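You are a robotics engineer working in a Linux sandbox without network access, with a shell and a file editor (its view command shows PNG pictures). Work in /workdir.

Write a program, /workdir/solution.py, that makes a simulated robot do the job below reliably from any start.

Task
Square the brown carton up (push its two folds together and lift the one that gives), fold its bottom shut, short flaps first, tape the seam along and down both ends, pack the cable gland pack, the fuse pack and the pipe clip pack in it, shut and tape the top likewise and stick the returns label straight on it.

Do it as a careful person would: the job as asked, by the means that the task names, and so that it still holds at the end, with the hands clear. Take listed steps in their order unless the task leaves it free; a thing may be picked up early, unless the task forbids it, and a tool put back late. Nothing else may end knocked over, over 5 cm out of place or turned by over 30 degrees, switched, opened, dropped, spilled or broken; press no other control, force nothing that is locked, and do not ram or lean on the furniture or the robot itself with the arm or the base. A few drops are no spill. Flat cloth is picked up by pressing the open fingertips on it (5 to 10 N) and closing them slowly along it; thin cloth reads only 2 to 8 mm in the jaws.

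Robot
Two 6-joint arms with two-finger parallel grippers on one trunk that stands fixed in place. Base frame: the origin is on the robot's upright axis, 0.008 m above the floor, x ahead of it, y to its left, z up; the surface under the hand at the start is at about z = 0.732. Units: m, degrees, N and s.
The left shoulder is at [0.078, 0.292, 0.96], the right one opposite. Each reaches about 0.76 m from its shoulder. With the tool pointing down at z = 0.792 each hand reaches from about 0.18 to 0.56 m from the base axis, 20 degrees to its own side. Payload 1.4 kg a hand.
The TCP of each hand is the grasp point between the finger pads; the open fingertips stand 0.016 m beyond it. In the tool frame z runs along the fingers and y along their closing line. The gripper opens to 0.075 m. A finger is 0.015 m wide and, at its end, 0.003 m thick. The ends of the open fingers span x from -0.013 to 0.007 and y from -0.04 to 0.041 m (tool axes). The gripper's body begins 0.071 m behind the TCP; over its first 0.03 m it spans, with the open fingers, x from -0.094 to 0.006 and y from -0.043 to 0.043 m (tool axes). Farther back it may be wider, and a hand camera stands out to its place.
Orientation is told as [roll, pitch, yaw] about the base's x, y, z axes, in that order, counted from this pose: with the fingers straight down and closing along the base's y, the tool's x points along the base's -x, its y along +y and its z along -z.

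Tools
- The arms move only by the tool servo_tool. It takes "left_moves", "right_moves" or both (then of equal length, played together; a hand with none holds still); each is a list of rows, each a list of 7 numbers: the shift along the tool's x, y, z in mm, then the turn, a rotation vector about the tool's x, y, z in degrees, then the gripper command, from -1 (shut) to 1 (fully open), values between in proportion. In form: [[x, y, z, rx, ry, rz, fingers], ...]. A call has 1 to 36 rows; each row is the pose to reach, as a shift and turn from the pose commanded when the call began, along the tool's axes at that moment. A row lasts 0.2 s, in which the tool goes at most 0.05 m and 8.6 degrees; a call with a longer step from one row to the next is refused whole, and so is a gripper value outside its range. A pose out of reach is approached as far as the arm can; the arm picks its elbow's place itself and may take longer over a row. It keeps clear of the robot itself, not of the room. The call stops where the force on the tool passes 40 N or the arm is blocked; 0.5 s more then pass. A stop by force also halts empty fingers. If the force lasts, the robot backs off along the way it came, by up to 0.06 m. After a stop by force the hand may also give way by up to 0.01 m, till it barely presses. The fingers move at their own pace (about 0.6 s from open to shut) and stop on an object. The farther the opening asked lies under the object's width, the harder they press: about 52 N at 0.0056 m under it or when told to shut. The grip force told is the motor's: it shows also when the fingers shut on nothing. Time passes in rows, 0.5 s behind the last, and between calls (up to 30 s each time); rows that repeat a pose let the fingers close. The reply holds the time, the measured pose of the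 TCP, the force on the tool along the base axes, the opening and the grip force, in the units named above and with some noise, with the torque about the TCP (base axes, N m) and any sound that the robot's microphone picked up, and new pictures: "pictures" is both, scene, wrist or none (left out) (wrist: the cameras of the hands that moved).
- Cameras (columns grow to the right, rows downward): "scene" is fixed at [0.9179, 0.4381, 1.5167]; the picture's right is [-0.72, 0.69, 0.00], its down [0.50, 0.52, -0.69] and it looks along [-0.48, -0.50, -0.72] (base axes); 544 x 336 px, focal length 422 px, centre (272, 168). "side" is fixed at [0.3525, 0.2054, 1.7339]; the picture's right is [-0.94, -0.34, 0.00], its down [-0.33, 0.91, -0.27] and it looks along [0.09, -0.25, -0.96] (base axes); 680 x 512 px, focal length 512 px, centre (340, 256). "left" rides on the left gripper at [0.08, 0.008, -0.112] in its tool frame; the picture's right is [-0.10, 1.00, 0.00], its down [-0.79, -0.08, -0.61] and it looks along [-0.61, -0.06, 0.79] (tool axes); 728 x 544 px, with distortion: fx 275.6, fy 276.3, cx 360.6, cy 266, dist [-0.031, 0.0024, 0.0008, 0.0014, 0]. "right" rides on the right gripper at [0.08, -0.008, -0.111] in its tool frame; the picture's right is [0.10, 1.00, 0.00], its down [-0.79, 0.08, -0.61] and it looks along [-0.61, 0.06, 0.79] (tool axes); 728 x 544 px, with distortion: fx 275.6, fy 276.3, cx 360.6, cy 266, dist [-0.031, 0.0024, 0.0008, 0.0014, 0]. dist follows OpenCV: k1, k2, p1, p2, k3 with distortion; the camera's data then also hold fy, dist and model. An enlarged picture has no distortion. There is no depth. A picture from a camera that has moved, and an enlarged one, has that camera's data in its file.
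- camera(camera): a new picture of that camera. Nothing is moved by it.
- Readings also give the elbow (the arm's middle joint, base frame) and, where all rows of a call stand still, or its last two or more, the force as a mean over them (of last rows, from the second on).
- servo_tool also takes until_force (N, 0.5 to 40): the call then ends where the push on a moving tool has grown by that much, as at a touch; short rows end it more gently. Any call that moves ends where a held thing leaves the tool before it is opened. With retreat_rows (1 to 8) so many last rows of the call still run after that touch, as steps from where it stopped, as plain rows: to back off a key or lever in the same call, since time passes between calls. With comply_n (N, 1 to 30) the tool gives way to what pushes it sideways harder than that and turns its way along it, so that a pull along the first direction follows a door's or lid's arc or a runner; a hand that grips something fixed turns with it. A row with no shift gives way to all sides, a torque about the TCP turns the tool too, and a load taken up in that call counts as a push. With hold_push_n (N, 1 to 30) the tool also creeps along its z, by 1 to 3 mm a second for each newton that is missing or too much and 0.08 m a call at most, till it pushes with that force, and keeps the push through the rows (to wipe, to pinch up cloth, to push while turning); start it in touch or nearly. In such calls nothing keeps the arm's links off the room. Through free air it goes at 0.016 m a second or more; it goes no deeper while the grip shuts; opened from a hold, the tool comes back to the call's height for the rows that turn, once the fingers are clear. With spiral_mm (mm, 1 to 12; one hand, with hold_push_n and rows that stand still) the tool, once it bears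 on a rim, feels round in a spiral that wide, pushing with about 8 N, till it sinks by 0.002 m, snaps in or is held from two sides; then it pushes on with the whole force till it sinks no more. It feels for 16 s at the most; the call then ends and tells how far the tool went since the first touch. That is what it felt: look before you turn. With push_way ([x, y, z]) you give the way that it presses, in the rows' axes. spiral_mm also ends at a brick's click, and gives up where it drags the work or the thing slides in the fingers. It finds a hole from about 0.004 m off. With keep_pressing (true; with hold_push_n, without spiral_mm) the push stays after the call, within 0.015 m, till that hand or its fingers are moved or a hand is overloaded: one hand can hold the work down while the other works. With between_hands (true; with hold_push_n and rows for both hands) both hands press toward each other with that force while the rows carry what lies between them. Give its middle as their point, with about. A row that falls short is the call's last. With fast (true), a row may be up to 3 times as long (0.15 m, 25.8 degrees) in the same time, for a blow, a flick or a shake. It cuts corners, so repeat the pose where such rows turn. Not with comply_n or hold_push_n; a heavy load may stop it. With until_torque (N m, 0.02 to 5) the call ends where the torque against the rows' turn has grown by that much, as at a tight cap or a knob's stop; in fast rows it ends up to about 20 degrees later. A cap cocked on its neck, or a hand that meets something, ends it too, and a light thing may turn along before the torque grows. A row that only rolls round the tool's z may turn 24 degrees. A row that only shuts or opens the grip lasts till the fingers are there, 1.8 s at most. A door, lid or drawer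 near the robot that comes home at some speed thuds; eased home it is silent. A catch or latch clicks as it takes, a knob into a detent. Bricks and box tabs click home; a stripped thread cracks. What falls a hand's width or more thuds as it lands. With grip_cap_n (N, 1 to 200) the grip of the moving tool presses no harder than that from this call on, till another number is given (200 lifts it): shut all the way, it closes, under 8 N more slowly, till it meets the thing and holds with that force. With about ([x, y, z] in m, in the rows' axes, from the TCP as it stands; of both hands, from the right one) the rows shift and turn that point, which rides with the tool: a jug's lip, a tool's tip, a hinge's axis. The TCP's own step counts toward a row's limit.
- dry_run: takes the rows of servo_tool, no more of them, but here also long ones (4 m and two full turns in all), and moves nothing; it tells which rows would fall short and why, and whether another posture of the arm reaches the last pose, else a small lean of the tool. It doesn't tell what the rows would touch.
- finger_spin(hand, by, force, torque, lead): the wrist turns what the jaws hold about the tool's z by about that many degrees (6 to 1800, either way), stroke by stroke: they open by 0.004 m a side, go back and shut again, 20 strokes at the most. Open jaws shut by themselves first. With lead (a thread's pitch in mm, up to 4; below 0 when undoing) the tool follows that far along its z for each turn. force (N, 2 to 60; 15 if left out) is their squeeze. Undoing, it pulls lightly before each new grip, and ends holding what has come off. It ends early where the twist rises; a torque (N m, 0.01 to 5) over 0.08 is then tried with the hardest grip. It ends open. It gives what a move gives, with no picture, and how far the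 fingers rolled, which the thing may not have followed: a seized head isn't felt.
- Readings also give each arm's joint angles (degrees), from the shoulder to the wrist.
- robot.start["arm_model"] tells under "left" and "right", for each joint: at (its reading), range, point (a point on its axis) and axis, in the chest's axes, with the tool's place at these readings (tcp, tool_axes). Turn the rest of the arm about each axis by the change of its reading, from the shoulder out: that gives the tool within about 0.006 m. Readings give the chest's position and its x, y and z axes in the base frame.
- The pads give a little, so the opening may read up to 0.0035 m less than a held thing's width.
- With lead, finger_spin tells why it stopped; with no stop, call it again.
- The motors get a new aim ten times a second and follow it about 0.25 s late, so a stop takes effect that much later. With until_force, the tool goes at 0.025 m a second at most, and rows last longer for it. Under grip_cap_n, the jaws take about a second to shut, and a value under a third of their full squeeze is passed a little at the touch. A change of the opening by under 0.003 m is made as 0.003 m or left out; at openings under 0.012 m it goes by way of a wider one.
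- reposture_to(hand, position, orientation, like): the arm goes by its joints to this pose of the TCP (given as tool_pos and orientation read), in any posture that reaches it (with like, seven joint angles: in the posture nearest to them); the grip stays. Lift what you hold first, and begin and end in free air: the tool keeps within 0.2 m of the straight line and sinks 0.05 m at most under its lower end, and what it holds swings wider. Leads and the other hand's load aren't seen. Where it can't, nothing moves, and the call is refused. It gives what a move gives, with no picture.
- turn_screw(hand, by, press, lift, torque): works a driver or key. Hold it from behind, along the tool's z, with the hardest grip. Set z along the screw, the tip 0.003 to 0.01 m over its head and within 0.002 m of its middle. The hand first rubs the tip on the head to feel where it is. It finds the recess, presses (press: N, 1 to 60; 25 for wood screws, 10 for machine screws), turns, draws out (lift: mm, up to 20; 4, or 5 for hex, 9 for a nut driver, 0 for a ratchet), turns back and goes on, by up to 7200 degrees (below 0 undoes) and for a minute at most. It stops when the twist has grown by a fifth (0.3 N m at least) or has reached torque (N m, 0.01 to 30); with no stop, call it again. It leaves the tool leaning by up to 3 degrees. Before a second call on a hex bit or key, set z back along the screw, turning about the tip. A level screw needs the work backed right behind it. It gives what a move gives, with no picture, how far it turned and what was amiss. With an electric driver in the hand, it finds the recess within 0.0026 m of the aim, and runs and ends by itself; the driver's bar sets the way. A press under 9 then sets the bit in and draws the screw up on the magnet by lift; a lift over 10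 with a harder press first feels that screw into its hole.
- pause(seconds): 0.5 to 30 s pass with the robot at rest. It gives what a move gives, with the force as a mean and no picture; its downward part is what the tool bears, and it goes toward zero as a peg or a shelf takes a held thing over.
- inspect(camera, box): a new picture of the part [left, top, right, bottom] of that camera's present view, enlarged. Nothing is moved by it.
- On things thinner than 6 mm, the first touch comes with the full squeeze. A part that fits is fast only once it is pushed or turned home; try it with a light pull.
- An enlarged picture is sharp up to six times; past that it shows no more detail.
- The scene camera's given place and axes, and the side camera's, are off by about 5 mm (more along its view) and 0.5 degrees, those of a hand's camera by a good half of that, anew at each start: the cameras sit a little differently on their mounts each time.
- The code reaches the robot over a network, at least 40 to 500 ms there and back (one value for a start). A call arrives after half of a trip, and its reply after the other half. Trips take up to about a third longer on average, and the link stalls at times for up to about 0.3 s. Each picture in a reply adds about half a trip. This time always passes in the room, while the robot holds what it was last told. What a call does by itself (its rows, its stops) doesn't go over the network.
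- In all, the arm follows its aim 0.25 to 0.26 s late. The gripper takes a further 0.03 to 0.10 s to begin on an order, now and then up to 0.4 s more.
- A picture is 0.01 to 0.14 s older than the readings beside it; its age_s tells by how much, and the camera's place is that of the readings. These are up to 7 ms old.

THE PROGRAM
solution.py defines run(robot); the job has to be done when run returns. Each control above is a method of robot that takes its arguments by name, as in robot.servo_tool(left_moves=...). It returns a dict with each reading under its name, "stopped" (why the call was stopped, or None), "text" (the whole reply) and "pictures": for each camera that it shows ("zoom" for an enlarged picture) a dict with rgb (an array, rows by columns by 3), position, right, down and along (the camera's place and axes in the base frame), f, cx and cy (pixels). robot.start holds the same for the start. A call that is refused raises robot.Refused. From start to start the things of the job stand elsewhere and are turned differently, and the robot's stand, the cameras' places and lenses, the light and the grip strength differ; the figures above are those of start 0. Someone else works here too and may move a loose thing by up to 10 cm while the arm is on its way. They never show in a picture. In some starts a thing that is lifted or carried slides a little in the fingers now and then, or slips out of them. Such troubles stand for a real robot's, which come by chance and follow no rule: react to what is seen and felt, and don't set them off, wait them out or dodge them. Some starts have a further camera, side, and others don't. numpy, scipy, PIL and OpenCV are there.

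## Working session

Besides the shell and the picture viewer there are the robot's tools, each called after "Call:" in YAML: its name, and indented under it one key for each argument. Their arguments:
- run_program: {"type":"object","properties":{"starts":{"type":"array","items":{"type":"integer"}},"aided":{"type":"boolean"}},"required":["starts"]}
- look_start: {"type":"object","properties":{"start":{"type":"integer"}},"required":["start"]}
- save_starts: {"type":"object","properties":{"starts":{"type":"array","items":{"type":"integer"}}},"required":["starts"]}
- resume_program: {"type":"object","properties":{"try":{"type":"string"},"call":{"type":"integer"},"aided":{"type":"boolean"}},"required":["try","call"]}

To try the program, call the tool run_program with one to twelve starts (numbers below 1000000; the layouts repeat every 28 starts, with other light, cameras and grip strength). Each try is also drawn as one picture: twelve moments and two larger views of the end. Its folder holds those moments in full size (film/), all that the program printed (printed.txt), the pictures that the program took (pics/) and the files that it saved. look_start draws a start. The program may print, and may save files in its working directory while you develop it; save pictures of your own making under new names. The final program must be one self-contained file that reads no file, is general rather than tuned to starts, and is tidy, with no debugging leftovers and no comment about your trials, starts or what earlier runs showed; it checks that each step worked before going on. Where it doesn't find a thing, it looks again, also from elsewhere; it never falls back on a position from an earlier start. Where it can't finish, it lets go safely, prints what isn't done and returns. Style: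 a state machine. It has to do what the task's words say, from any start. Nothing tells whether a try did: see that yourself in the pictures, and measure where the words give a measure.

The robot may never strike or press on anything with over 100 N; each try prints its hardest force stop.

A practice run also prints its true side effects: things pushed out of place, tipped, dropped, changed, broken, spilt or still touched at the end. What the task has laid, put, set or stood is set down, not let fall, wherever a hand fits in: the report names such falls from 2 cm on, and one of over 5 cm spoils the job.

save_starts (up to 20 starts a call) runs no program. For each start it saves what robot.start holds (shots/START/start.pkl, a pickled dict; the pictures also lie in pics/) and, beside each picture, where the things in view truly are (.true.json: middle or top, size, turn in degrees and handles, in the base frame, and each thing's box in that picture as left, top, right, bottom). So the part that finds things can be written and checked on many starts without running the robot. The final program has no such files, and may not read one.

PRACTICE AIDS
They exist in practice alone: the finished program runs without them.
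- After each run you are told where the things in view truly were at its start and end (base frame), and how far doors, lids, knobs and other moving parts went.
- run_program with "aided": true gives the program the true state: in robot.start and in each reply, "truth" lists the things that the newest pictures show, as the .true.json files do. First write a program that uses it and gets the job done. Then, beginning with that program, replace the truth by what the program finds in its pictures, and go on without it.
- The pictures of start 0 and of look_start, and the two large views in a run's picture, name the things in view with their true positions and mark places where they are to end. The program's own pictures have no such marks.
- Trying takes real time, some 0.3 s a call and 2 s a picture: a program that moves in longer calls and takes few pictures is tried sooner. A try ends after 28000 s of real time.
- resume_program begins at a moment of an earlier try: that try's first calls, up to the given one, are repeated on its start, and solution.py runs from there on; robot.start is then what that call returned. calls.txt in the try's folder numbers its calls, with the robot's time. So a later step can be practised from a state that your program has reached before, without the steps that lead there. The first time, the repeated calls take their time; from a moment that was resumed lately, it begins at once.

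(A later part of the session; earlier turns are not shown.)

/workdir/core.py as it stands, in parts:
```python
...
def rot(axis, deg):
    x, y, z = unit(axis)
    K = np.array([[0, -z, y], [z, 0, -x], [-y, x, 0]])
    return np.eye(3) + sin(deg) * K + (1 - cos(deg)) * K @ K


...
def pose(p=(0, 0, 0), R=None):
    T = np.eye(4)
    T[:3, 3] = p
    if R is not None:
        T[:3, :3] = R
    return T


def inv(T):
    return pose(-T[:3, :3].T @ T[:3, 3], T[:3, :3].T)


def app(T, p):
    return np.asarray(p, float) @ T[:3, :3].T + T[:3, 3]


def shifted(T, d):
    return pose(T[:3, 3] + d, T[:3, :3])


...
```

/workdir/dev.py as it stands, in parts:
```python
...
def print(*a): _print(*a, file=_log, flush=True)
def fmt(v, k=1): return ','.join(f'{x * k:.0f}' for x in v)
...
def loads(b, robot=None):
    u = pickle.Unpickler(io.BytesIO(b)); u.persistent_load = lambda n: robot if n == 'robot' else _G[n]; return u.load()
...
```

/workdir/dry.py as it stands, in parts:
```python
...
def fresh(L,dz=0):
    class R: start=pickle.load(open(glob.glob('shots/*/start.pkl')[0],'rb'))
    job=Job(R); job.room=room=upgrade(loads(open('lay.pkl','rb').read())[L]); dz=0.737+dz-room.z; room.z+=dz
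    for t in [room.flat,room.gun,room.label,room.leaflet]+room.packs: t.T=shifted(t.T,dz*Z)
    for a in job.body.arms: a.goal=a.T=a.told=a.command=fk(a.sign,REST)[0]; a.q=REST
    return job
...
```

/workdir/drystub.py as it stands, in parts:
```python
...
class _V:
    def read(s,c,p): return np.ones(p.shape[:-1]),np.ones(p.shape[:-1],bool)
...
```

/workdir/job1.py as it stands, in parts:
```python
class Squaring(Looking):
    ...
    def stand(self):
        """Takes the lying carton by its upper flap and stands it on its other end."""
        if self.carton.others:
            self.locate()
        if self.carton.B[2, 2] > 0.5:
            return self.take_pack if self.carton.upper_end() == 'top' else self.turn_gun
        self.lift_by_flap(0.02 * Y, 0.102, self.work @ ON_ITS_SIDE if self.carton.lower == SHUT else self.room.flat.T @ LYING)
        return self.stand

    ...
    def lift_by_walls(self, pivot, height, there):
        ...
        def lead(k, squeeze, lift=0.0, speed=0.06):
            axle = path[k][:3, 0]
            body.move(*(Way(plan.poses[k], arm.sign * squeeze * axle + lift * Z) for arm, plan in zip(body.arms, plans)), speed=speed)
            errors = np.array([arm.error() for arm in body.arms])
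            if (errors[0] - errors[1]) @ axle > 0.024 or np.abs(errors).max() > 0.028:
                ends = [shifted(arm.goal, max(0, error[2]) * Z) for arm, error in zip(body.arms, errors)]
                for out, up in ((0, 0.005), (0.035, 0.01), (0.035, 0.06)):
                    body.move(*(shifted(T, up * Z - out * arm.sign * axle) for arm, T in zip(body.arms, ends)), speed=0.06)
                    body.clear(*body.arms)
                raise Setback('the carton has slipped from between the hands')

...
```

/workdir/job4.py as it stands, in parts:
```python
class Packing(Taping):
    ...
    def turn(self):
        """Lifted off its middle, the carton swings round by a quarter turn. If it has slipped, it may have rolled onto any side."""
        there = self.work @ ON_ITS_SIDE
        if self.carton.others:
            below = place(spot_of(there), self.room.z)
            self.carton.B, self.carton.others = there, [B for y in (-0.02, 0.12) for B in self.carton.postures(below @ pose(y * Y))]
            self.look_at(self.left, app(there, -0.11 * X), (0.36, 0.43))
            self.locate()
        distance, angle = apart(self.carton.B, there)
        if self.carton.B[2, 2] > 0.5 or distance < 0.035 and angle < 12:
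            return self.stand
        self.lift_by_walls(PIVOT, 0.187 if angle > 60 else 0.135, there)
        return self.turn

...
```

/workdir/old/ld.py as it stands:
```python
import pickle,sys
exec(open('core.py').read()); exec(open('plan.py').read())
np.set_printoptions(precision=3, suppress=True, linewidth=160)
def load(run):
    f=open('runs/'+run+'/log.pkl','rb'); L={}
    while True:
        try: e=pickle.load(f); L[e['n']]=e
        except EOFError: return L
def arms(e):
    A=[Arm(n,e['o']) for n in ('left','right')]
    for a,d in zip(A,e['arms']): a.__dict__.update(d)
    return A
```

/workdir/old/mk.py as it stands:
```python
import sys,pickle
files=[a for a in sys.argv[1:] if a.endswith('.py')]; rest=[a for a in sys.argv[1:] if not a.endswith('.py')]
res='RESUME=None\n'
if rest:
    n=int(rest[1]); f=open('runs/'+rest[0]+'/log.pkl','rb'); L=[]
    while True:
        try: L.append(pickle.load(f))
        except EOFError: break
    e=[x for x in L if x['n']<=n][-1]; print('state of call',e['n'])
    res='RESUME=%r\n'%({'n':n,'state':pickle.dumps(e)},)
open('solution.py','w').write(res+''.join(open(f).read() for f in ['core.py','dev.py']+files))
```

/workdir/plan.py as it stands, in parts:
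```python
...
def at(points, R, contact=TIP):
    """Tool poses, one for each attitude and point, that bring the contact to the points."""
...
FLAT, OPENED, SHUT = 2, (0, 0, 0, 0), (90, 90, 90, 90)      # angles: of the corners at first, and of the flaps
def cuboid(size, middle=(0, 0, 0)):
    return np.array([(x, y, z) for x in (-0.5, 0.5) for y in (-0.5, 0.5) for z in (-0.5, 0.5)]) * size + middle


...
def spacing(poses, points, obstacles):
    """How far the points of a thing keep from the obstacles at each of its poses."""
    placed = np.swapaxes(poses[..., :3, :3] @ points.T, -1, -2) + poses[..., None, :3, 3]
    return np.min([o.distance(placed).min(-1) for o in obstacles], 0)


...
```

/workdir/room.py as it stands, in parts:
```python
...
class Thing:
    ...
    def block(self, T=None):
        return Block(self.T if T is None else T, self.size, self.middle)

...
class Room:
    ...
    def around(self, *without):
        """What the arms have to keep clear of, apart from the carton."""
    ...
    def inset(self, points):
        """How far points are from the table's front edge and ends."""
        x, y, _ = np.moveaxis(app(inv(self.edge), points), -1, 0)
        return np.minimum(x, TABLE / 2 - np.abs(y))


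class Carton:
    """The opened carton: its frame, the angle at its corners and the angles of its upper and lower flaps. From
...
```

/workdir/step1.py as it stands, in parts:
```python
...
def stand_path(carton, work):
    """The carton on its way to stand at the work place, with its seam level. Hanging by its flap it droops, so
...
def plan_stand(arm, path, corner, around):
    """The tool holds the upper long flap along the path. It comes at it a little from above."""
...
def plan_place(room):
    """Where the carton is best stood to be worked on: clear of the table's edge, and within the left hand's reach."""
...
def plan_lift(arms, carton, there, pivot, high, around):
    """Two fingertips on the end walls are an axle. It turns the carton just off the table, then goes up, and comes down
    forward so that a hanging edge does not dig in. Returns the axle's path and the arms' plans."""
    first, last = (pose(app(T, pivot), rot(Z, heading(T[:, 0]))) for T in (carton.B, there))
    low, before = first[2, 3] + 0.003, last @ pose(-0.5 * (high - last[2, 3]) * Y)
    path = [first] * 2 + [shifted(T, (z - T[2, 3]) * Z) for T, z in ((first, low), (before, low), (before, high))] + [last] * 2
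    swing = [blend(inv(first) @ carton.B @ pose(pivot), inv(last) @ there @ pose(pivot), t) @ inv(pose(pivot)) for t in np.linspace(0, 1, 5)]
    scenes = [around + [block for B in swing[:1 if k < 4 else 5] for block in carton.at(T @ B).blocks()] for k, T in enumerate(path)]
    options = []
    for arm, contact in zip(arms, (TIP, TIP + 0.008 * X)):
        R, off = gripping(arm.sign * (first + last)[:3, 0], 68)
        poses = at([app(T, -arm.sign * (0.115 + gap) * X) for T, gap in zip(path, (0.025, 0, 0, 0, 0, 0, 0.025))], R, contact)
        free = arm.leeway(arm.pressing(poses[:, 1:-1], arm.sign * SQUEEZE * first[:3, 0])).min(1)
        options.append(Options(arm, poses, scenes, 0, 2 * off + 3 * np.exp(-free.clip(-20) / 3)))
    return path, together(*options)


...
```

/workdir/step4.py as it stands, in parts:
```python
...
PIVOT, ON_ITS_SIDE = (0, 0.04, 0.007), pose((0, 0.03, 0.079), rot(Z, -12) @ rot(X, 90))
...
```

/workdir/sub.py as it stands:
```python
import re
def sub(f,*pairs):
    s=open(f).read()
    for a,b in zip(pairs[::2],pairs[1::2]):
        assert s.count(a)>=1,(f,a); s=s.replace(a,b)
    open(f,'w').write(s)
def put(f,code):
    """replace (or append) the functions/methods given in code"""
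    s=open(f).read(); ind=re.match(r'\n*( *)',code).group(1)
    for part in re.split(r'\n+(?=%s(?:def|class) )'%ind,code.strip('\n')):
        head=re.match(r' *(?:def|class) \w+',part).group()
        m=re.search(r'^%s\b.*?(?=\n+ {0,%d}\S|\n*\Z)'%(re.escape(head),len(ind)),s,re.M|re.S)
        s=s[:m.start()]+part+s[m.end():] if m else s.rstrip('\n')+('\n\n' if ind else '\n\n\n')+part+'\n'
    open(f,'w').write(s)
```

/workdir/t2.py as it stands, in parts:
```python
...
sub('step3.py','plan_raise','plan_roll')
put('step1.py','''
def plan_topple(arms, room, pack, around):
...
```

```bash
cd /workdir && cat drystub.py | head -30; cat step4.py; cat job3.py | head -80
```

```text
@patch(Looking)
def put_aside(old,s,pack,c): OUT.append('aside'+pack.name[0]+'2'*bool(s.carton)); return old(s,pack,c)
@patch(Looking)
def slide(old,s,arms,*a): OUT.append('slide%d'%len(arms)); return old(s,arms,*a)

Labelling.shows_white=lambda *a:False; Thing.refine=lambda s,v,z,g,p=0:(1,place(g,z))
class _V:
    def read(s,c,p): return np.ones(p.shape[:-1]),np.ones(p.shape[:-1],bool)
Eyes.view=lambda *a,**k:_V()

@patch(Squaring)
def lift_by_flap(old,s,*a):
    p=plan_stand(s.left,stand_path(s.carton,s.work),90,s.room.around()); OUT.append('st%d:%.1f'%(s.carton.lower==SHUT,p.cost)); return old(s,*a)

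if os.environ.get('J'):
    @patch(Squaring)
    def stand(old,s):
        if s.carton.B[2,2]>0.5:
            r=np.random.default_rng(int(1e4*s.room.flat.T[0,3])+len(OUT)); a=r.integers(8)*45; t=r.choice([-8,0,8]); d=float(os.environ['J'])
            s.carton.B=shifted(s.carton.B,d*rot(Z,a)@X)@pose(R=rot(Z,t)); OUT.clear(); OUT.append('(%s y%.0f)'%(fmt(s.carton.B[:2,3],1000),heading(s.carton.B[:,0])))
        return old(s)


# ---------------------------------------------------------------- turning the carton over and packing it

PIVOT, ON_ITS_SIDE = (0, 0.04, 0.007), pose((0, 0.03, 0.079), rot(Z, -12) @ rot(X, 90))
FLOOR = -0.045
Berth = namedtuple('Berth', 'across lean height')
BERTHS = {'cable gland pack': Berth(0.039, 20, 0), 'pipe clip pack': Berth(-0.034, -10, 0), 'fuse pack': Berth(0.004, 0, 0.039)}


def packing_holds(pack):
    return pack_holds(pack, (-50, -40, -30), pack.size[0] / 2 - 0.022)


def way_in(B, pack, held):
    """Poses of the tool from above the open carton down to a pack's berth. The hand only just fits in: it goes
    down midway between the end walls, and leans to lay the pack to one side."""
    across, lean, height = BERTHS[pack.name]
    facing, tilt = rot(Z, heading(-held[:, 0])), np.degrees(np.arccos(-held[2, 2]))
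    corners = cuboid(pack.size, pack.middle)
    outline = np.vstack([corners, app(held, [(-0.096, 0, -0.05), (0.099, 0, -0.134)])])

    def tool(least_tilt, up):
        R = rot(X, lean) @ rot(Y, min(0, tilt - least_tilt)) @ facing
        along = outline @ R[0]
        return pose((0.002 - (along.max() + along.min()) / 2, across - min(up, 0.045) * sin(lean),
                     FLOOR + height + up - (corners @ R[2]).min()), R) @ held

    return B @ [tool(60, 0.19 - height), tool(53, 0.11 - height), tool(42, 0.045), tool(40, 0)]


def plan_packing(arm, room, pack, carton):
    holds, around = packing_holds(pack), room.around(*room.packs)
    ways = [way_in(carton.B, pack, held) for held in holds.held]
    cost = Options(arm, ways, [around] * 4, pack.size[1], holds.cost + 6 * (holds.held[:, 2, 2] + cos(45)) ** 2).rating
    cost = rate_holds(arm, pack.T @ holds.taken, room.around(pack) + carton.blocks(), OPEN, cost)
    if cost.min() > 6:
        raise Setback('the %s lies awkwardly' % pack.name)
    return holds.taken[cost.argmin()], holds.held[cost.argmin()], None


class Taping(Folding):
    """Taping the seam of whichever end is up."""

    def turn_gun(self):
        """The wrist cannot take the gun in the working hold as it lies, so it is first laid down turned."""
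        gun = self.room.gun
        self.park = self.fetch(self.right, gun, lambda: plan_park(self.right, self.room, self.work))
        self.home = gun.T if self.home is None else self.home
        self.put(self.right, gun, self.park)
        return self.fold_short_flaps

    def take_gun(self):
        gun, holds = self.room.gun, Holds(WORKING_HOLD[None], WORKING_HOLD[None], 0)

        def planner():
            return plan_carry(self.right, gun, holds, gun.T[None], self.obstacles(gun))

        self.centre((1, 3))
        try:
            planner()
        except Setback:
            self.turn_gun()
        self.fetch(self.right, gun, planner)
        return self.cover

    def cover(self):
        """The left hand shuts both long flaps and stays on them."""
        body, arm, gun, B = self.body, self.left, self.room.gun, self.locate((1, 3))
        R = plan_cover(arm, B, self.room.around(), gun_balls(self.right, gun, B, [(SEAM[2], ON_TOP, -35)])[:1]).poses[0, :3, :3]
        body.travel(arm, shifted(covering(B, R, 45).T, 0.05 * Z), self.obstacles(), OPEN)
        if self.moved():
            return self.cover
        body.go(arm, covering(B, R, 40), speed=0.08)
        body.settle(arm, tries=1)
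        force = 0
        for angle in (52, 60, 68, 76, 84, 90):
            body.go(arm, covering(B, R, angle, force + 2.5), speed=0.06, rest=1)
            force = min(20, arm.resistance(-Z))
        body.go(arm, covering(B, R, 90, 24), speed=0.06, rest=1)
        if not -0.035 < arm.error()[2] < 0.004:
            raise Setback('the long flaps do not shut')
        self.carton.upper = SHUT
        self.glimpse()
        return self.start_tape

    def roll(self, stations, pitch, force=0.0, toward=None):
        """Leads the roller through stations (x, z) of the carton's frame, pressing toward a direction of that frame.
        If the left hand is on the carton it pushes against that. Returns whether tape was heard to come off the roll."""
        B, (left, right), heard = self.carton.B, self.body.arms, ''
        normals = [] if toward is None else [B[:3, :3] @ toward]
        push = force * sum(normals, 0 * Z)
        brace = Way(left.goal, [*(-0.7 * push[:2]), left.force[2]]) if left.force.any() else None
        for x, z in stations:
            right.correct(normals)
            self.body.move(brace, Way(gun_at(B, x, z, pitch) @ self.room.gun.held, push), speed=0.03)
            heard += self.body.heard
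            if right.gap < 0.01:
                self.check_hold(right, self.room.gun)
            if np.linalg.norm(right.error()) > 0.025:
                raise Setback('the roller is off the seam')
        self.torn |= 'snap' in heard
        return 'rip' in heard

    def stick(self, stations, pitch, toward):
        """Rolls the tape on. Where none comes off the roll, the gun is swung a little to either side and pressed harder."""
        gun, missed, ahead = self.room.gun, 0, unit(np.subtract(stations[1], stations[0]))

        def swing(station, angle):
            eased = self.roll([station], pitch, 0, toward)
            gun.held = gun.held @ pose(R=rot(Y, angle))
            gun.burden(self.right, gun.held)
            return self.roll([station], pitch, 0, toward) or eased

        for station in stations:
            for angle, lead, force in RUBS:
                if angle and swing(station, angle) or self.roll([station + lead * ahead], pitch, force, toward):
                    missed = 0
                    break
```

```bash
cd /workdir && cat > t.py <<'E'
import sys; sys.argv=sys.argv[:1]
exec(open('dry.py').read())
def one(L):
    job=fresh(L); room=job.room; work=plan_place(room)
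    c=Carton(work@pose(0.127*Z,rot(Z,3)@rot(X,180)),90,OPENED,SHUT); out='%d w %s in %.0f'%(L,fmt(work[:2,3],1000),room.inset(work[:3,3])*1000)
    for off in (0.03,0.05,0.07):
        there=work@pose((0,off,0.079),rot(Z,-12)@rot(X,90)); ar=room.around(room.gun,*room.packs)
        try:
            path,pl=plan_lift(job.body.arms,c,there,PIVOT,room.z+0.187,ar)
            st=plan_stand(job.left,stand_path(c.at(there),work),90,ar).cost
            out+=' | %.0f c %.1f %.1f %.1f lf %.0f'%(room.inset(app(path[4],-0.11*Y))*1000,pl[0].cost,pl[1].cost,st,1000*spacing(there,cuboid((0.228,0.158,0.108)),[room.leaflet.block(),room.label.block()]))
        except Setback as e: out+=' | '+str(e)[4:]
    return out
import multiprocessing as mp
with mp.Pool(4) as p: print('\n'.join(p.map(one,sorted(loads(open('lay.pkl','rb').read())),1)))
E
python3 t.py
```

```text
0 w 435,-95 in 172 | 73 c 0.4 1.1 1.6 lf 105 | 86 c 0.4 1.1 1.1 lf 85 | 98 c 0.4 1.1 0.9 lf 65
1 w 455,-90 in 135 | 29 c 0.4 1.1 1.1 lf 137 | 43 c 0.4 1.1 1.0 lf 117 | 58 c 0.4 1.1 0.9 lf 98
2 w 435,-90 in 186 | 88 c 0.4 1.1 1.6 lf 127 | 100 c 0.4 1.1 1.1 lf 108 | 113 c 0.4 1.1 0.9 lf 89
3 w 430,-105 in 164 | 59 c 0.4 1.1 1.7 lf 113 | 73 c 0.4 1.1 1.5 lf 99 | 87 c 0.4 1.1 1.0 lf 86
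4 w 440,-90 in 163 | 67 c 0.4 1.1 1.5 lf 138 | 79 c 0.4 1.1 1.1 lf 122 | 91 c 0.4 1.1 0.9 lf 107
5 w 445,-90 in 156 | 49 c 0.4 1.1 1.5 lf 150 | 64 c 0.4 1.1 1.0 lf 137 | 78 c 0.4 1.1 0.8 lf 125
6 w 445,-90 in 146 | 37 c 0.4 1.1 1.5 lf 234 | 52 c 0.4 1.1 1.0 lf 215 | 67 c 0.4 1.1 0.8 lf 196
7 w 430,-95 in 170 | 59 c 0.4 1.1 1.7 lf 109 | 75 c 0.4 1.1 1.2 lf 93 | 90 c 0.4 1.1 0.9 lf 77
8 w 415,-100 in 207 | 141 c 0.5 1.4 1.8 lf 65 | 147 c 0.5 1.4 1.7 lf 58 | 153 c 0.5 1.4 1.1 lf 52
9 w 450,-85 in 143 | 26 c 0.4 1.1 1.1 lf 154 | 43 c 0.4 1.1 0.9 lf 137 | 61 c 0.4 1.1 0.8 lf 121
10 w 430,-100 in 194 | 83 c 0.4 1.1 1.7 lf 106 | 99 c 0.4 1.1 1.4 lf 88 | 114 c 0.4 1.1 1.0 lf 70
11 w 435,-90 in 179 | 80 c 0.4 1.1 1.6 lf 140 | 93 c 0.4 1.1 1.1 lf 125 | 106 c 0.4 1.1 0.9 lf 109
12 w 430,-90 in 189 | 79 c 0.5 1.1 1.7 lf 85 | 94 c 0.5 1.1 1.1 lf 72 | 109 c 0.5 1.1 0.9 lf 58
13 w 435,-90 in 173 | 58 c 0.4 1.1 1.6 lf 135 | 75 c 0.4 1.1 1.1 lf 116 | 91 c 0.4 1.1 0.9 lf 96
14 w 455,-90 in 135 | 31 c 0.4 1.1 1.1 lf 110 | 45 c 0.4 1.1 1.0 lf 98 | 59 c 0.4 1.1 0.9 lf 81
15 w 435,-90 in 178 | 65 c 0.4 1.1 1.6 lf 126 | 81 c 0.4 1.1 1.1 lf 111 | 97 c 0.4 1.1 0.9 lf 97
16 w 440,-100 in 152 | 46 c 0.4 1.1 1.5 lf 128 | 60 c 0.4 1.1 1.1 lf 116 | 74 c 0.4 1.1 1.0 lf 104
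17 w 440,-90 in 163 | 60 c 0.4 1.1 1.5 lf 206 | 73 c 0.4 1.1 1.1 lf 187 | 87 c 0.4 1.1 0.9 lf 168
18 w 440,-90 in 164 | 71 c 0.4 1.1 1.5 lf 144 | 83 c 0.4 1.1 1.1 lf 128 | 94 c 0.4 1.1 0.9 lf 114
19 w 425,-90 in 159 | 54 c 0.5 1.1 1.7 lf 79 | 68 c 0.5 1.1 1.2 lf 63 | 82 c 0.5 1.1 1.0 lf 48
20 w 435,-90 in 172 | 55 c 0.4 1.1 1.6 lf 208 | 72 c 0.4 1.1 1.1 lf 189 | 89 c 0.4 1.1 0.9 lf 169
21 w 430,-90 in 190 | 84 c 0.5 1.1 1.7 lf 104 | 98 c 0.5 1.1 1.1 lf 93 | 112 c 0.5 1.1 0.9 lf 82
22 w 430,-90 in 179 | 66 c 0.5 1.1 1.7 lf 93 | 82 c 0.5 1.1 1.1 lf 81 | 98 c 0.5 1.1 0.9 lf 69
23 w 435,-90 in 179 | 70 c 0.4 1.1 1.6 lf 150 | 85 c 0.4 1.1 1.1 lf 135 | 100 c 0.4 1.1 0.9 lf 121
24 w 440,-90 in 165 | 75 c 0.4 1.1 1.5 lf 177 | 86 c 0.4 1.1 1.1 lf 165 | 96 c 0.4 1.1 0.9 lf 148
25 w 430,-95 in 183 | 88 c 0.4 1.1 1.7 lf 128 | 100 c 0.4 1.1 1.2 lf 108 | 112 c 0.4 1.1 0.9 lf 88
26 w 425,-105 in 207 | 114 c 0.4 1.1 1.7 lf 99 | 126 c 0.4 1.1 1.5 lf 84 | 137 c 0.4 1.1 1.1 lf 70
27 w 520,-90 in 111 | 26 c 0.2 2.6 1.1 lf 89 | 36 c 0.2 4.3 1.0 lf 71 | 45 c 0.2 4.3 1.0 lf 55
31 w 455,-100 in 139 | 34 c 0.3 1.2 1.3 lf 138 | 48 c 0.3 1.2 1.0 lf 124 | 62 c 0.3 1.2 0.9 lf 111
55 w 475,-120 in 124 | 36 c 0.2 1.6 1.1 lf 114 | 46 c 0.2 1.7 1.0 lf 94 | 57 c 0.2 1.8 0.9 lf 74
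57 w 440,-120 in 144 | 113 c 0.3 1.4 1.8 lf 139 | 113 c 0.3 1.5 1.5 lf 120 | 113 c 0.3 1.5 1.0 lf 100
66 w 500,-85 in 116 | 8 c 0.2 2.0 0.8 lf 87 | 23 c 0.2 2.5 0.8 lf 69 | 37 c 0.2 3.1 0.7 lf 52
69 w 415,-70 in 137 | 85 c 0.7 0.9 1.8 lf 61 | 89 c 0.7 0.9 1.3 lf 54 | 92 c 0.7 0.9 1.1 lf 50
71 w 415,-105 in 248 | 200 c 0.5 3.2 1.8 lf 68 | 203 c 0.5 3.2 1.7 lf 67 | 206 c 0.5 3.2 1.1 lf 67
90 w 400,-140 in 266 | 229 c 0.5 1.6 3.4 lf 88 | 230 c 0.5 1.5 2.5 lf 69 | 231 c 0.5 1.5 1.8 lf 50
290 w 505,-80 in 121 | 13 c 0.2 2.3 0.8 lf 134 | 28 c 0.2 2.7 0.8 lf 115 | 43 c 0.2 3.1 0.8 lf 95
294 w 430,-80 in 177 | 147 c 0.6 2.5 1.7 lf 83 | 147 c 0.6 2.5 1.1 lf 85 | 147 c 0.6 3.1 0.9 lf 87
304 w 415,-120 in 192 | 102 c 0.4 1.3 2.5 lf 113 | 113 c 0.4 1.3 1.7 lf 96 | 124 c 0.4 1.3 1.5 lf 78
```

```bash
cd /workdir && cat > e.py <<'E'
from sub import *
sub('step4.py',"""PIVOT, ON_ITS_SIDE = (0, 0.04, 0.007), pose((0, 0.03, 0.079), rot(Z, -12) @ rot(X, 90))
FLOOR = -0.045
""","""PIVOT, FLOOR = (0, 0.04, 0.007), -0.045
""","""def packing_holds(pack):""","""def on_its_side(room, work):
    \"\"\"Where the carton lies when it is half turned over: as far in from the table's edge as room and reach allow.\"\"\"
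    spots = work @ [pose((0, y, 0.079), rot(Z, -12) @ rot(X, 90)) for y in np.arange(0.03, 0.085, 0.01)]
    free = spacing(spots, cuboid((0.228, 0.158, 0.108)), [room.leaflet.block(), room.label.block()])
    cost = np.exp((0.21 - room.inset(spots[:, :3, 3])) / 0.04) + np.exp((0.08 - free) / 0.015) + np.exp((spots[:, 0, 3] - 0.54) / 0.01)
    return spots[cost.argmin()]


def packing_holds(pack):""")
sub('job4.py',"there = self.work @ ON_ITS_SIDE","there = on_its_side(self.room, self.work)")
sub('job1.py',"self.work @ ON_ITS_SIDE if","on_its_side(self.room, self.work) if",
"""                for out, up in ((0, 0.005), (0.035, 0.01), (0.035, 0.06)):
""","""                for out, up in ((0, 0.005), (0.035, 0.01), (0.035, 0.06))[:1 if path[k][2, 3] > self.room.z + 0.18 > 0 else 3]:
""")
sub('step1.py','''It turns the carton just off the table, then goes up, and comes down
    forward so that a hanging edge does not dig in.''','''It turns the carton just off the table, then goes up and comes down,
    forward all the way so that a hanging edge does not dig in.''',
"""    low, before = first[2, 3] + 0.003, last @ pose(-0.5 * (high - last[2, 3]) * Y)
    path = [first] * 2 + [shifted(T, (z - T[2, 3]) * Z) for T, z in ((first, low), (before, low), (before, high))] + [last] * 2
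""","""    low, (start, crest) = first[2, 3] + 0.003, (last @ pose(-run * (high - last[2, 3]) * Y) for run in (1.2, 0.5))
    path = [first] * 2 + [shifted(T, (z - T[2, 3]) * Z) for T, z in ((first, low), (start, low), (crest, high))] + [last] * 2
""")
E
cp job1.py old/job1_163.py; cp step1.py old/step1_163.py; python3 e.py; sed -n '/^class Carton/,/^class Room/p' room.py
```

```text
class Carton:
    """The opened carton: its frame, the angle at its corners and the angles of its upper and lower flaps. From
    being lifted until it is seen again, there are other poses in which it may have come to rest. Likewise its
    flaps may have sprung up after a setback."""

    def __init__(self, B, corner=90.0, upper=OPENED, lower=OPENED):
        self.B, self.corner, self.upper, self.lower = B, corner, upper, lower
        self.others, self.sprung = [], False

    def pieces(self):
        return carton_pieces(self.B, self.upper, self.lower, self.corner)

    def ends(self):
        """How far down and up it extends in its own frame."""
        return [sign * (0.0525 + 0.074 * max(0, cos(min(angles)))) for sign, angles in ((-1, self.lower), (1, self.upper))]

    def with_flaps(self, angles):
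        """The angles of the upper flaps, with some of them changed."""
        return [angles.get(side, angle) for side, angle in enumerate(self.upper)]

    def upper_end(self):
        return 'top' if self.lower == SHUT else 'bottom'

    def at(self, B):
        return Carton(B, self.corner, self.upper, self.lower)

    def postures(self, T):
        """The four ways in which it can rest at a place of the table with its seam level."""
        corners = cuboid((0, 0.158, np.ptp(self.ends())))
        return [T @ pose(-(corners @ R[2]).min() * Z, R) @ pose(-np.mean(self.ends()) * Z) for R in (rot(X, 90 * k) for k in range(4))]

    def agreement(self, views):
        """How well the bottom's tape shows where it should. The outline alone is much the same either way up."""
        contrasts = []
        for view, (out, strip) in product(views, TAPE_STRIPS):
            if self.lower == SHUT and unit(app(inv(self.B), view.T[:3, 3]) - strip.mean(0)) @ out > 0.25:
                orange, seen = view.read('orange', app(self.B, [strip + y * Y for y in (-0.048, 0, 0.048)]))
                contrasts += list((orange[1] - orange[::2].max(0))[seen.all(0)])
        return max(0, sum(contrasts)) / (len(contrasts) + 6)

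    def blocks(self):
        """One block round the carton and its flaps."""
        foot, top = self.ends()
        top = max(top, 0.115 * self.sprung)
        return [Block(self.B, (0.228 + WIDTH * abs(cos(self.corner)), 0.008 + WIDTH * sin(self.corner), top - foot), (top + foot) / 2 * Z)]

    def find(self, views, loose):
        """Fits the carton to the views, near where it was or else up to a hand's width from there. Returns the
        share of its outline that agrees, or 0 if that is too small."""
        loose = list(loose)

        def state(x):
            upper = np.array(self.upper, float)
            upper[loose] = x[4:]
            return pose((*x[:2], self.B[2, 3]), rot(Z, x[2]) @ self.B[:3, :3]), upper, self.lower, x[3]

        def refined(x):
            return fit(views, lambda x: carton_pieces(*state(x)), 'brown', [*x, self.corner, *np.array(self.upper)[loose]],
                       [0.02, 0.02, 10, 6] + [12] * len(loose), (0.024, 0.012, 0.006, 0.004))

        x, share = refined([*self.B[:2, 3], 0])
        if share < 0.75:
            pieces = [piece - self.B[:3, 3] for piece in self.pieces()]
            other = refined(search(views, pieces, 'brown', self.B[:3, 3], 0.12, 0.015, range(-35, 36, 7))[1])
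            x, share = max((x, share), other, key=lambda found: found[1])
        if share > 0.55:
            self.B, self.upper, _, self.corner = state(x)
        return share * (share > 0.55)


# ---------------------------------------------------------------- calibration

def nudge(x):
    return pose(x[:3], Rotation.from_rotvec(x[3:], degrees=True).as_matrix())


Shot = namedtuple('Shot', 'camera tool view')


def calibrate(shots, pieces, guess):
    """Finds the errors of the arms and of the camera mounts under which all shots show the flat carton in
    one place. Returns them with that place (x, y, yaw, z), and corrects the shots' views."""
    signs, cameras = {'left': 1, 'right': -1}, sorted({shot.camera for shot in shots})
    spread = np.array([1, 1, 1, 2, 2, 2, 0.004, 0.004, 0.004] * 2 + [0.003, 0.003, 0.004, 0.4, 0.4, 0.4] * len(cameras)
                      + [0.05, 0.05, 10, 0.01])
    x = start = np.r_[np.zeros(len(spread) - 4), guess]
    seats = np.array([inv(shot.tool) @ shot.view.T for shot in shots])
    taken = {name: [shot.camera == name for shot in shots] for name in signs}
    joints = {name: ik(signs[name], np.array([shot.tool for shot in shots])[taken[name]])[0] for name in signs}

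    def unpack(x):
        errors = {name: (v[:6], v[6:]) for name, v in zip(signs, x[:18].reshape(2, 9))}
        mounts = {camera: nudge(v) for camera, v in zip(cameras, x[18:-4].reshape(-1, 6))}
        tools = np.tile(pose(), (len(shots), 1, 1))
        for name, (offset, shift) in errors.items():
            tools[taken[name]] = pose(shift) @ fk(signs[name], joints[name] + offset)[0]
        poses = tools @ seats @ [mounts[shot.camera] for shot in shots]
        return errors, mounts, poses, app(place(x[-4:], x[-1]), pieces)

    def match(view, placed, reaches):
        def shape(v):
            return app(view.T @ nudge(v) @ inv(view.T), placed)

        v, share = fit([view], shape, 'brown', np.zeros(6), [0.02] * 3 + [6] * 3, reaches)
        rays, ends, _ = view.edges(shape(v), 'brown', 0.004)
        good = (np.abs(misses(view.T, np.concatenate(shape(v)), rays, ends)) < 0.002) & (share > 0.6)
        return rays[good], ends[good]

    def off(x):
        poses, placed = unpack(x)[2:]
        return np.concatenate([misses(T, np.concatenate(placed), *seen) for T, seen in zip(poses, found)])

    for reaches in ((0.04, 0.02, 0.008, 0.004), (0.01, 0.004)):
        found = [match(shot.view, unpack(x)[3], reaches) for shot in shots]
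        x = least_squares(lambda x: np.r_[np.arcsinh(off(x) / 0.005), (x - start) / spread], x, x_scale=spread, max_nfev=15).x
        for shot, T in zip(shots, unpack(x)[2]):
            shot.view.T = T
    if np.mean([len(rays) > 0 for rays, _ in found]) < 0.75 or np.percentile(np.abs(off(x)), 90) > 0.004:
        raise Setback('the pictures do not agree on where the carton lies')
    return *unpack(x)[:2], x[-4:]
```

```bash
cd /workdir && cat > e.py <<'E'
from sub import *
sub('job1.py',"""                for out, up in ((0, 0.005), (0.035, 0.01), (0.035, 0.06))[:1 if path[k][2, 3] > self.room.z + 0.18 > 0 else 3]:
""","""                over = np.clip(self.room.z + 0.2 - path[k][2, 3], 0.015, 0.06)
                for out, up in ((0, 0.005), (0.035, 0.01), (0.035, over)):
""")
sub('job4.py',"for y in (-0.02, 0.12)","for y in (-0.06, 0.09)")
E
python3 e.py; cat > t.py <<'E'
import sys; sys.argv=sys.argv[:1]
exec(open('dry.py').read())
o=[]
for L in sorted(loads(open('lay.pkl','rb').read())):
    room=fresh(L).room; work=plan_place(room); o.append('%d:%.0f'%(L,1000*(inv(work)@on_its_side(room,work))[1,3]))
print(*o)
E
python3 t.py; ./da all; echo; python3 mk.py until=take_pack 163_start437 turn_over
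```

```text
0:40 1:80 2:50 3:60 4:80 5:80 6:80 7:50 8:30 9:80 10:40 11:80 12:30 13:60 14:60 15:60 16:80 17:80 18:80 19:30 20:80 21:50 22:40 23:80 24:80 25:50 26:30 27:30 31:80 55:60 57:30 66:40 69:30 71:30 90:30 290:50 294:80 304:40
0 ;1 ;2 ;3 ;4 ;5 ;6 ;7 ;8 st0:6.3 ;9 ;10 ;11 ;12 ;13 ;14 ;15 ;16 ;17 st0:3.0 ;18 ;19 ;20 ;21 ;22 ;23 ;24 ;25 ;26 ;27 slide1 ;31 ;55 slide1 ;57 ;66 ;69 st0:3.6 asidep2;71 st0:4.5 ;90 st0:5.0 st1:3.4;290 ;294 ;304 st0:3.2 ;

resume 163_start437 351
```

Call:
resume_program:
  try: "163_start437"
  call: 351
  aided: true

```text
start 437: the program ran to its end; ended at 596 s after 42 calls; force stops 0; side effects: none; picture: runs/164_start437/film.png
truly, at the start (base frame, m): brown carton middle [0.468, 0.028, 0.747], turned -73.0 degrees; cable gland pack middle [0.383, 0.209, 0.766], turned 0.0 degrees; brown carton inside top [0.425, 0.015, 0.824], turned -73.0 degrees; fuse pack middle [0.486, 0.23, 0.756], turned -74.0 degrees; pipe clip pack middle [0.488, 0.44, 0.765], turned -58.0 degrees; returns label middle [0.614, 0.271, 0.821], turned -113.0 degrees; brown carton left bottom flap middle [0.376, 0.037, 0.754], turned to 0.0 degrees (shut 90.0, open 0.0); brown carton front bottom flap middle [0.383, 0.002, 0.747], turned to 0.0 degrees (shut 90.0, open 0.0); brown carton back bottom flap middle [0.427, -0.141, 0.757], turned to 0.0 degrees (shut 90.0, open 0.0); brown carton left wall middle [0.457, 0.062, 0.754], turned to 2.0 degrees (shut 90.0, open 0.0); brown carton back wall middle [0.512, -0.115, 0.757], turned to 178.0 degrees (shut 90.0, open 0.0); brown carton left top flap middle [0.538, 0.087, 0.754], turned to 0.0 degrees (shut 90.0, open 0.0); brown carton front top flap middle [0.552, 0.055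, 0.747], turned to 0.0 degrees (shut 90.0, open 0.0); brown carton back top flap middle [0.597, -0.089, 0.757], turned to 0.0 degrees (shut 90.0, open 0.0); label feeder middle [0.638, 0.262, 0.783], turned -113.0 degrees
truly, at the end (base frame, m): brown carton middle [0.516, -0.037, 0.798], turned -45.0 degrees; cable gland pack middle [0.383, 0.209, 0.766], turned 0.0 degrees; brown carton inside top [0.462, -0.091, 0.753], turned -45.0 degrees; fuse pack middle [0.486, 0.23, 0.756], turned -74.0 degrees; pipe clip pack middle [0.488, 0.44, 0.765], turned -58.0 degrees; returns label middle [0.614, 0.271, 0.821], turned -113.0 degrees; brown carton front top flap middle [0.517, -0.036, 0.887], turned to -1.4 degrees (shut 90.0, open 0.0); brown carton left top flap middle [0.384, -0.015, 0.883], turned to 0.0 degrees (shut 90.0, open 0.0); brown carton back top flap middle [0.413, -0.15, 0.887], turned to 1.0 degrees (shut 90.0, open 0.0); brown carton left wall middle [0.384, -0.015, 0.798], turned to 87.5 degrees (shut 90.0, open 0.0); brown carton right top flap middle [0.544, -0.172, 0.883], turned to 0.0 degrees (shut 90.0, open 0.0); brown carton left bottom flap middle [0.413, -0.041, 0.751], turned to 89.9 degrees (shut 90.0, open 0.0); brown carton front bottom flap middle [0.489, -0.064, 0.748], turned to 90.2 degrees (shut 90.0, open 0.0); brown carton back wall middle [0.413, -0.151, 0.798], turned to 92.5 degrees (shut 90.0, open 0.0); brown carton right wall middle [0.544, -0.172, 0.798], turned to 87.5 degrees (shut 90.0, open 0.0); brown carton back bottom flap middle [0.44, -0.123, 0.748], turned to 90.2 degrees (shut 90.0, open 0.0)
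truly, parts that move: brown carton left bottom flap turns from 90 (shut) to 0 (open) degrees: 0 at the start, 0 to 114.4 on the way, 89.9 at the end; brown carton front bottom flap turns from 90 (shut) to 0 (open) degrees: 0 at the start, 0 to 90.3 on the way, 90.2 at the end; brown carton back bottom flap turns from 90 (shut) to 0 (open) degrees: 0 at the start, -7.9 to 90.3 on the way, 90.2 at the end; brown carton left wall turns from 90 (shut) to 0 (open) degrees: 2 at the start, 2 to 135 on the way, 87.5 at the end; brown carton back wall turns from 90 (shut) to 0 (open) degrees: 178 at the start, 45 to 178 on the way, 92.5 at the end; brown carton left top flap turns from 90 (shut) to 0 (open) degrees: 0 at the start, 0 to 0 on the way, 0 at the end; brown carton front top flap turns from 90 (shut) to 0 (open) degrees: 0 at the start, -9.9 to 2 on the way, -1.4 at the end; brown carton back top flap turns from 90 (shut) to 0 (open) degrees: 0 at the start, 0 to 8.6 on the way, 1 at the end
```

```bash
cd /workdir && W=150 ./lt 164_437 60 | grep -v "^~\|travel"
```

```text
= 351 turn_over 424s @437,-80,872 y-39 t90
= 351 turn 424s @437,-80,872 y-39 t90
  359 lead l 330,-40,863 e -0,-1,-2 F 2,-2,-1 | r 512,-185,870 e 2,-1,-2 F -0,1,-0 # @437,-80,872 y-39 t90 
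  360 lead l 332,-43,867 e 2,-3,2 F 4,-3,-1 | r 507,-183,869 e -3,1,-3 F -2,2,-0 # @432,-82,872 y-38 t90 
  361 lead l 331,-44,867 e 1,-4,2 F 6,-5,-1 | r 506,-181,870 e -5,3,-2 F -4,4,-0 # @428,-84,872 y-35 t90 
  362 lead l 331,-45,875 e 1,-6,7 F 6,-5,-0 | r 507,-181,872 e -4,3,-3 F -5,4,1 # @428,-84,874 y-35 t91 
  363 lead l 381,8,877 e -0,-8,9 F 1,-2,2 | r 507,-175,872 e 1,2,-3 F -4,5,1 # @460,-62,874 y-52 t91 
  364 lead l 423,36,940 e 1,-5,8 F 0,-2,2 | r 546,-150,939 e -1,2,-0 F -5,5,0 # @500,-39,900 y-55 t143 
  365 lead l 458,36,904 e 7,-24,39 F -1,1,0 | r 555,-104,907 e -22,30,36 F 0,2,-4 # @515,0,824 y-56 t180 
  366 lead l 449,57,910 e -1,-3,2 F -2,2,1 | r 573,-131,912 e -3,2,0 F -0,-0,-0 # @514,0,824 y-56 t180 
  367 lead l 431,88,914 e -1,-1,0 F -5,4,3 | r 584,-162,914 e -10,1,-3 F -0,-1,1 # @514,0,824 y-56 t180 
  368 lead l 431,88,965 e -1,-1,1 F -1,1,1 | r 571,-162,957 e -24,1,-10 F -1,-1,1 # @513,3,901 y-56 t180 
!SETBACK 368 the carton has slipped from between the hands ['turn:2521', 'lift_by_walls:2245', 'lead:2235']
turn: the carton has slipped from between the hands
  369 come_away l 431,88,965 e -1,-1,1 F -1,1,1 | r 571,-162,957 e -24,1,-10 F -1,-1,1 # @513,3,901 y-56 t180 
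= 371 turn 450s @513,3,901 y-56 t180
= 376 stand 457s @514,0,824 y-56 t180
  383 lift_by_flap l 446,-63,898 e -1,1,-6 F 0,0,-0 g 20 # @514,0,824 y-56 t180 
  384 grip l 448,-62,906 e -0,2,3 F 0,-0,-2 g 3 # @516,2,824 y-56 t180 
  385 lift_by_flap l 527,-37,912 e -2,1,-0 F -0,-0,0 g 3 # @453,-88,817 y-45 t86 
  386 lift_by_flap l 533,-43,899 e 7,-3,6 F 0,-0,-2 g 3 # @464,-94,800 y-45 t89 
  387 lift_by_flap l 530,-41,893 e 4,-1,-0 F -0,-0,-1 g 12 # @464,-94,798 y-45 t90 
  388 grip l 529,-40,892 e 3,0,-2 F -0,-0,-0 g 50 # @464,-94,798 y-45 t90 
  389 lift_by_flap l 497,-7,944 e -1,-2,-2 F -1,1,2 g 50 # @464,-94,798 y-45 t90 
= 393 stand 480s @464,-94,798 y-45 t90
= 393 take_pack 480s @464,-94,798 y-45 t90
Not done: pack the cable gland pack, pack the fuse pack, pack the pipe clip pack, fold the top, tape the top, put the tape gun back, stick the label o
= end 393 480s @464,-94,798 y-45 t90
```

```bash
cd /workdir && python3 mk.py
```

```text
(no output)
```

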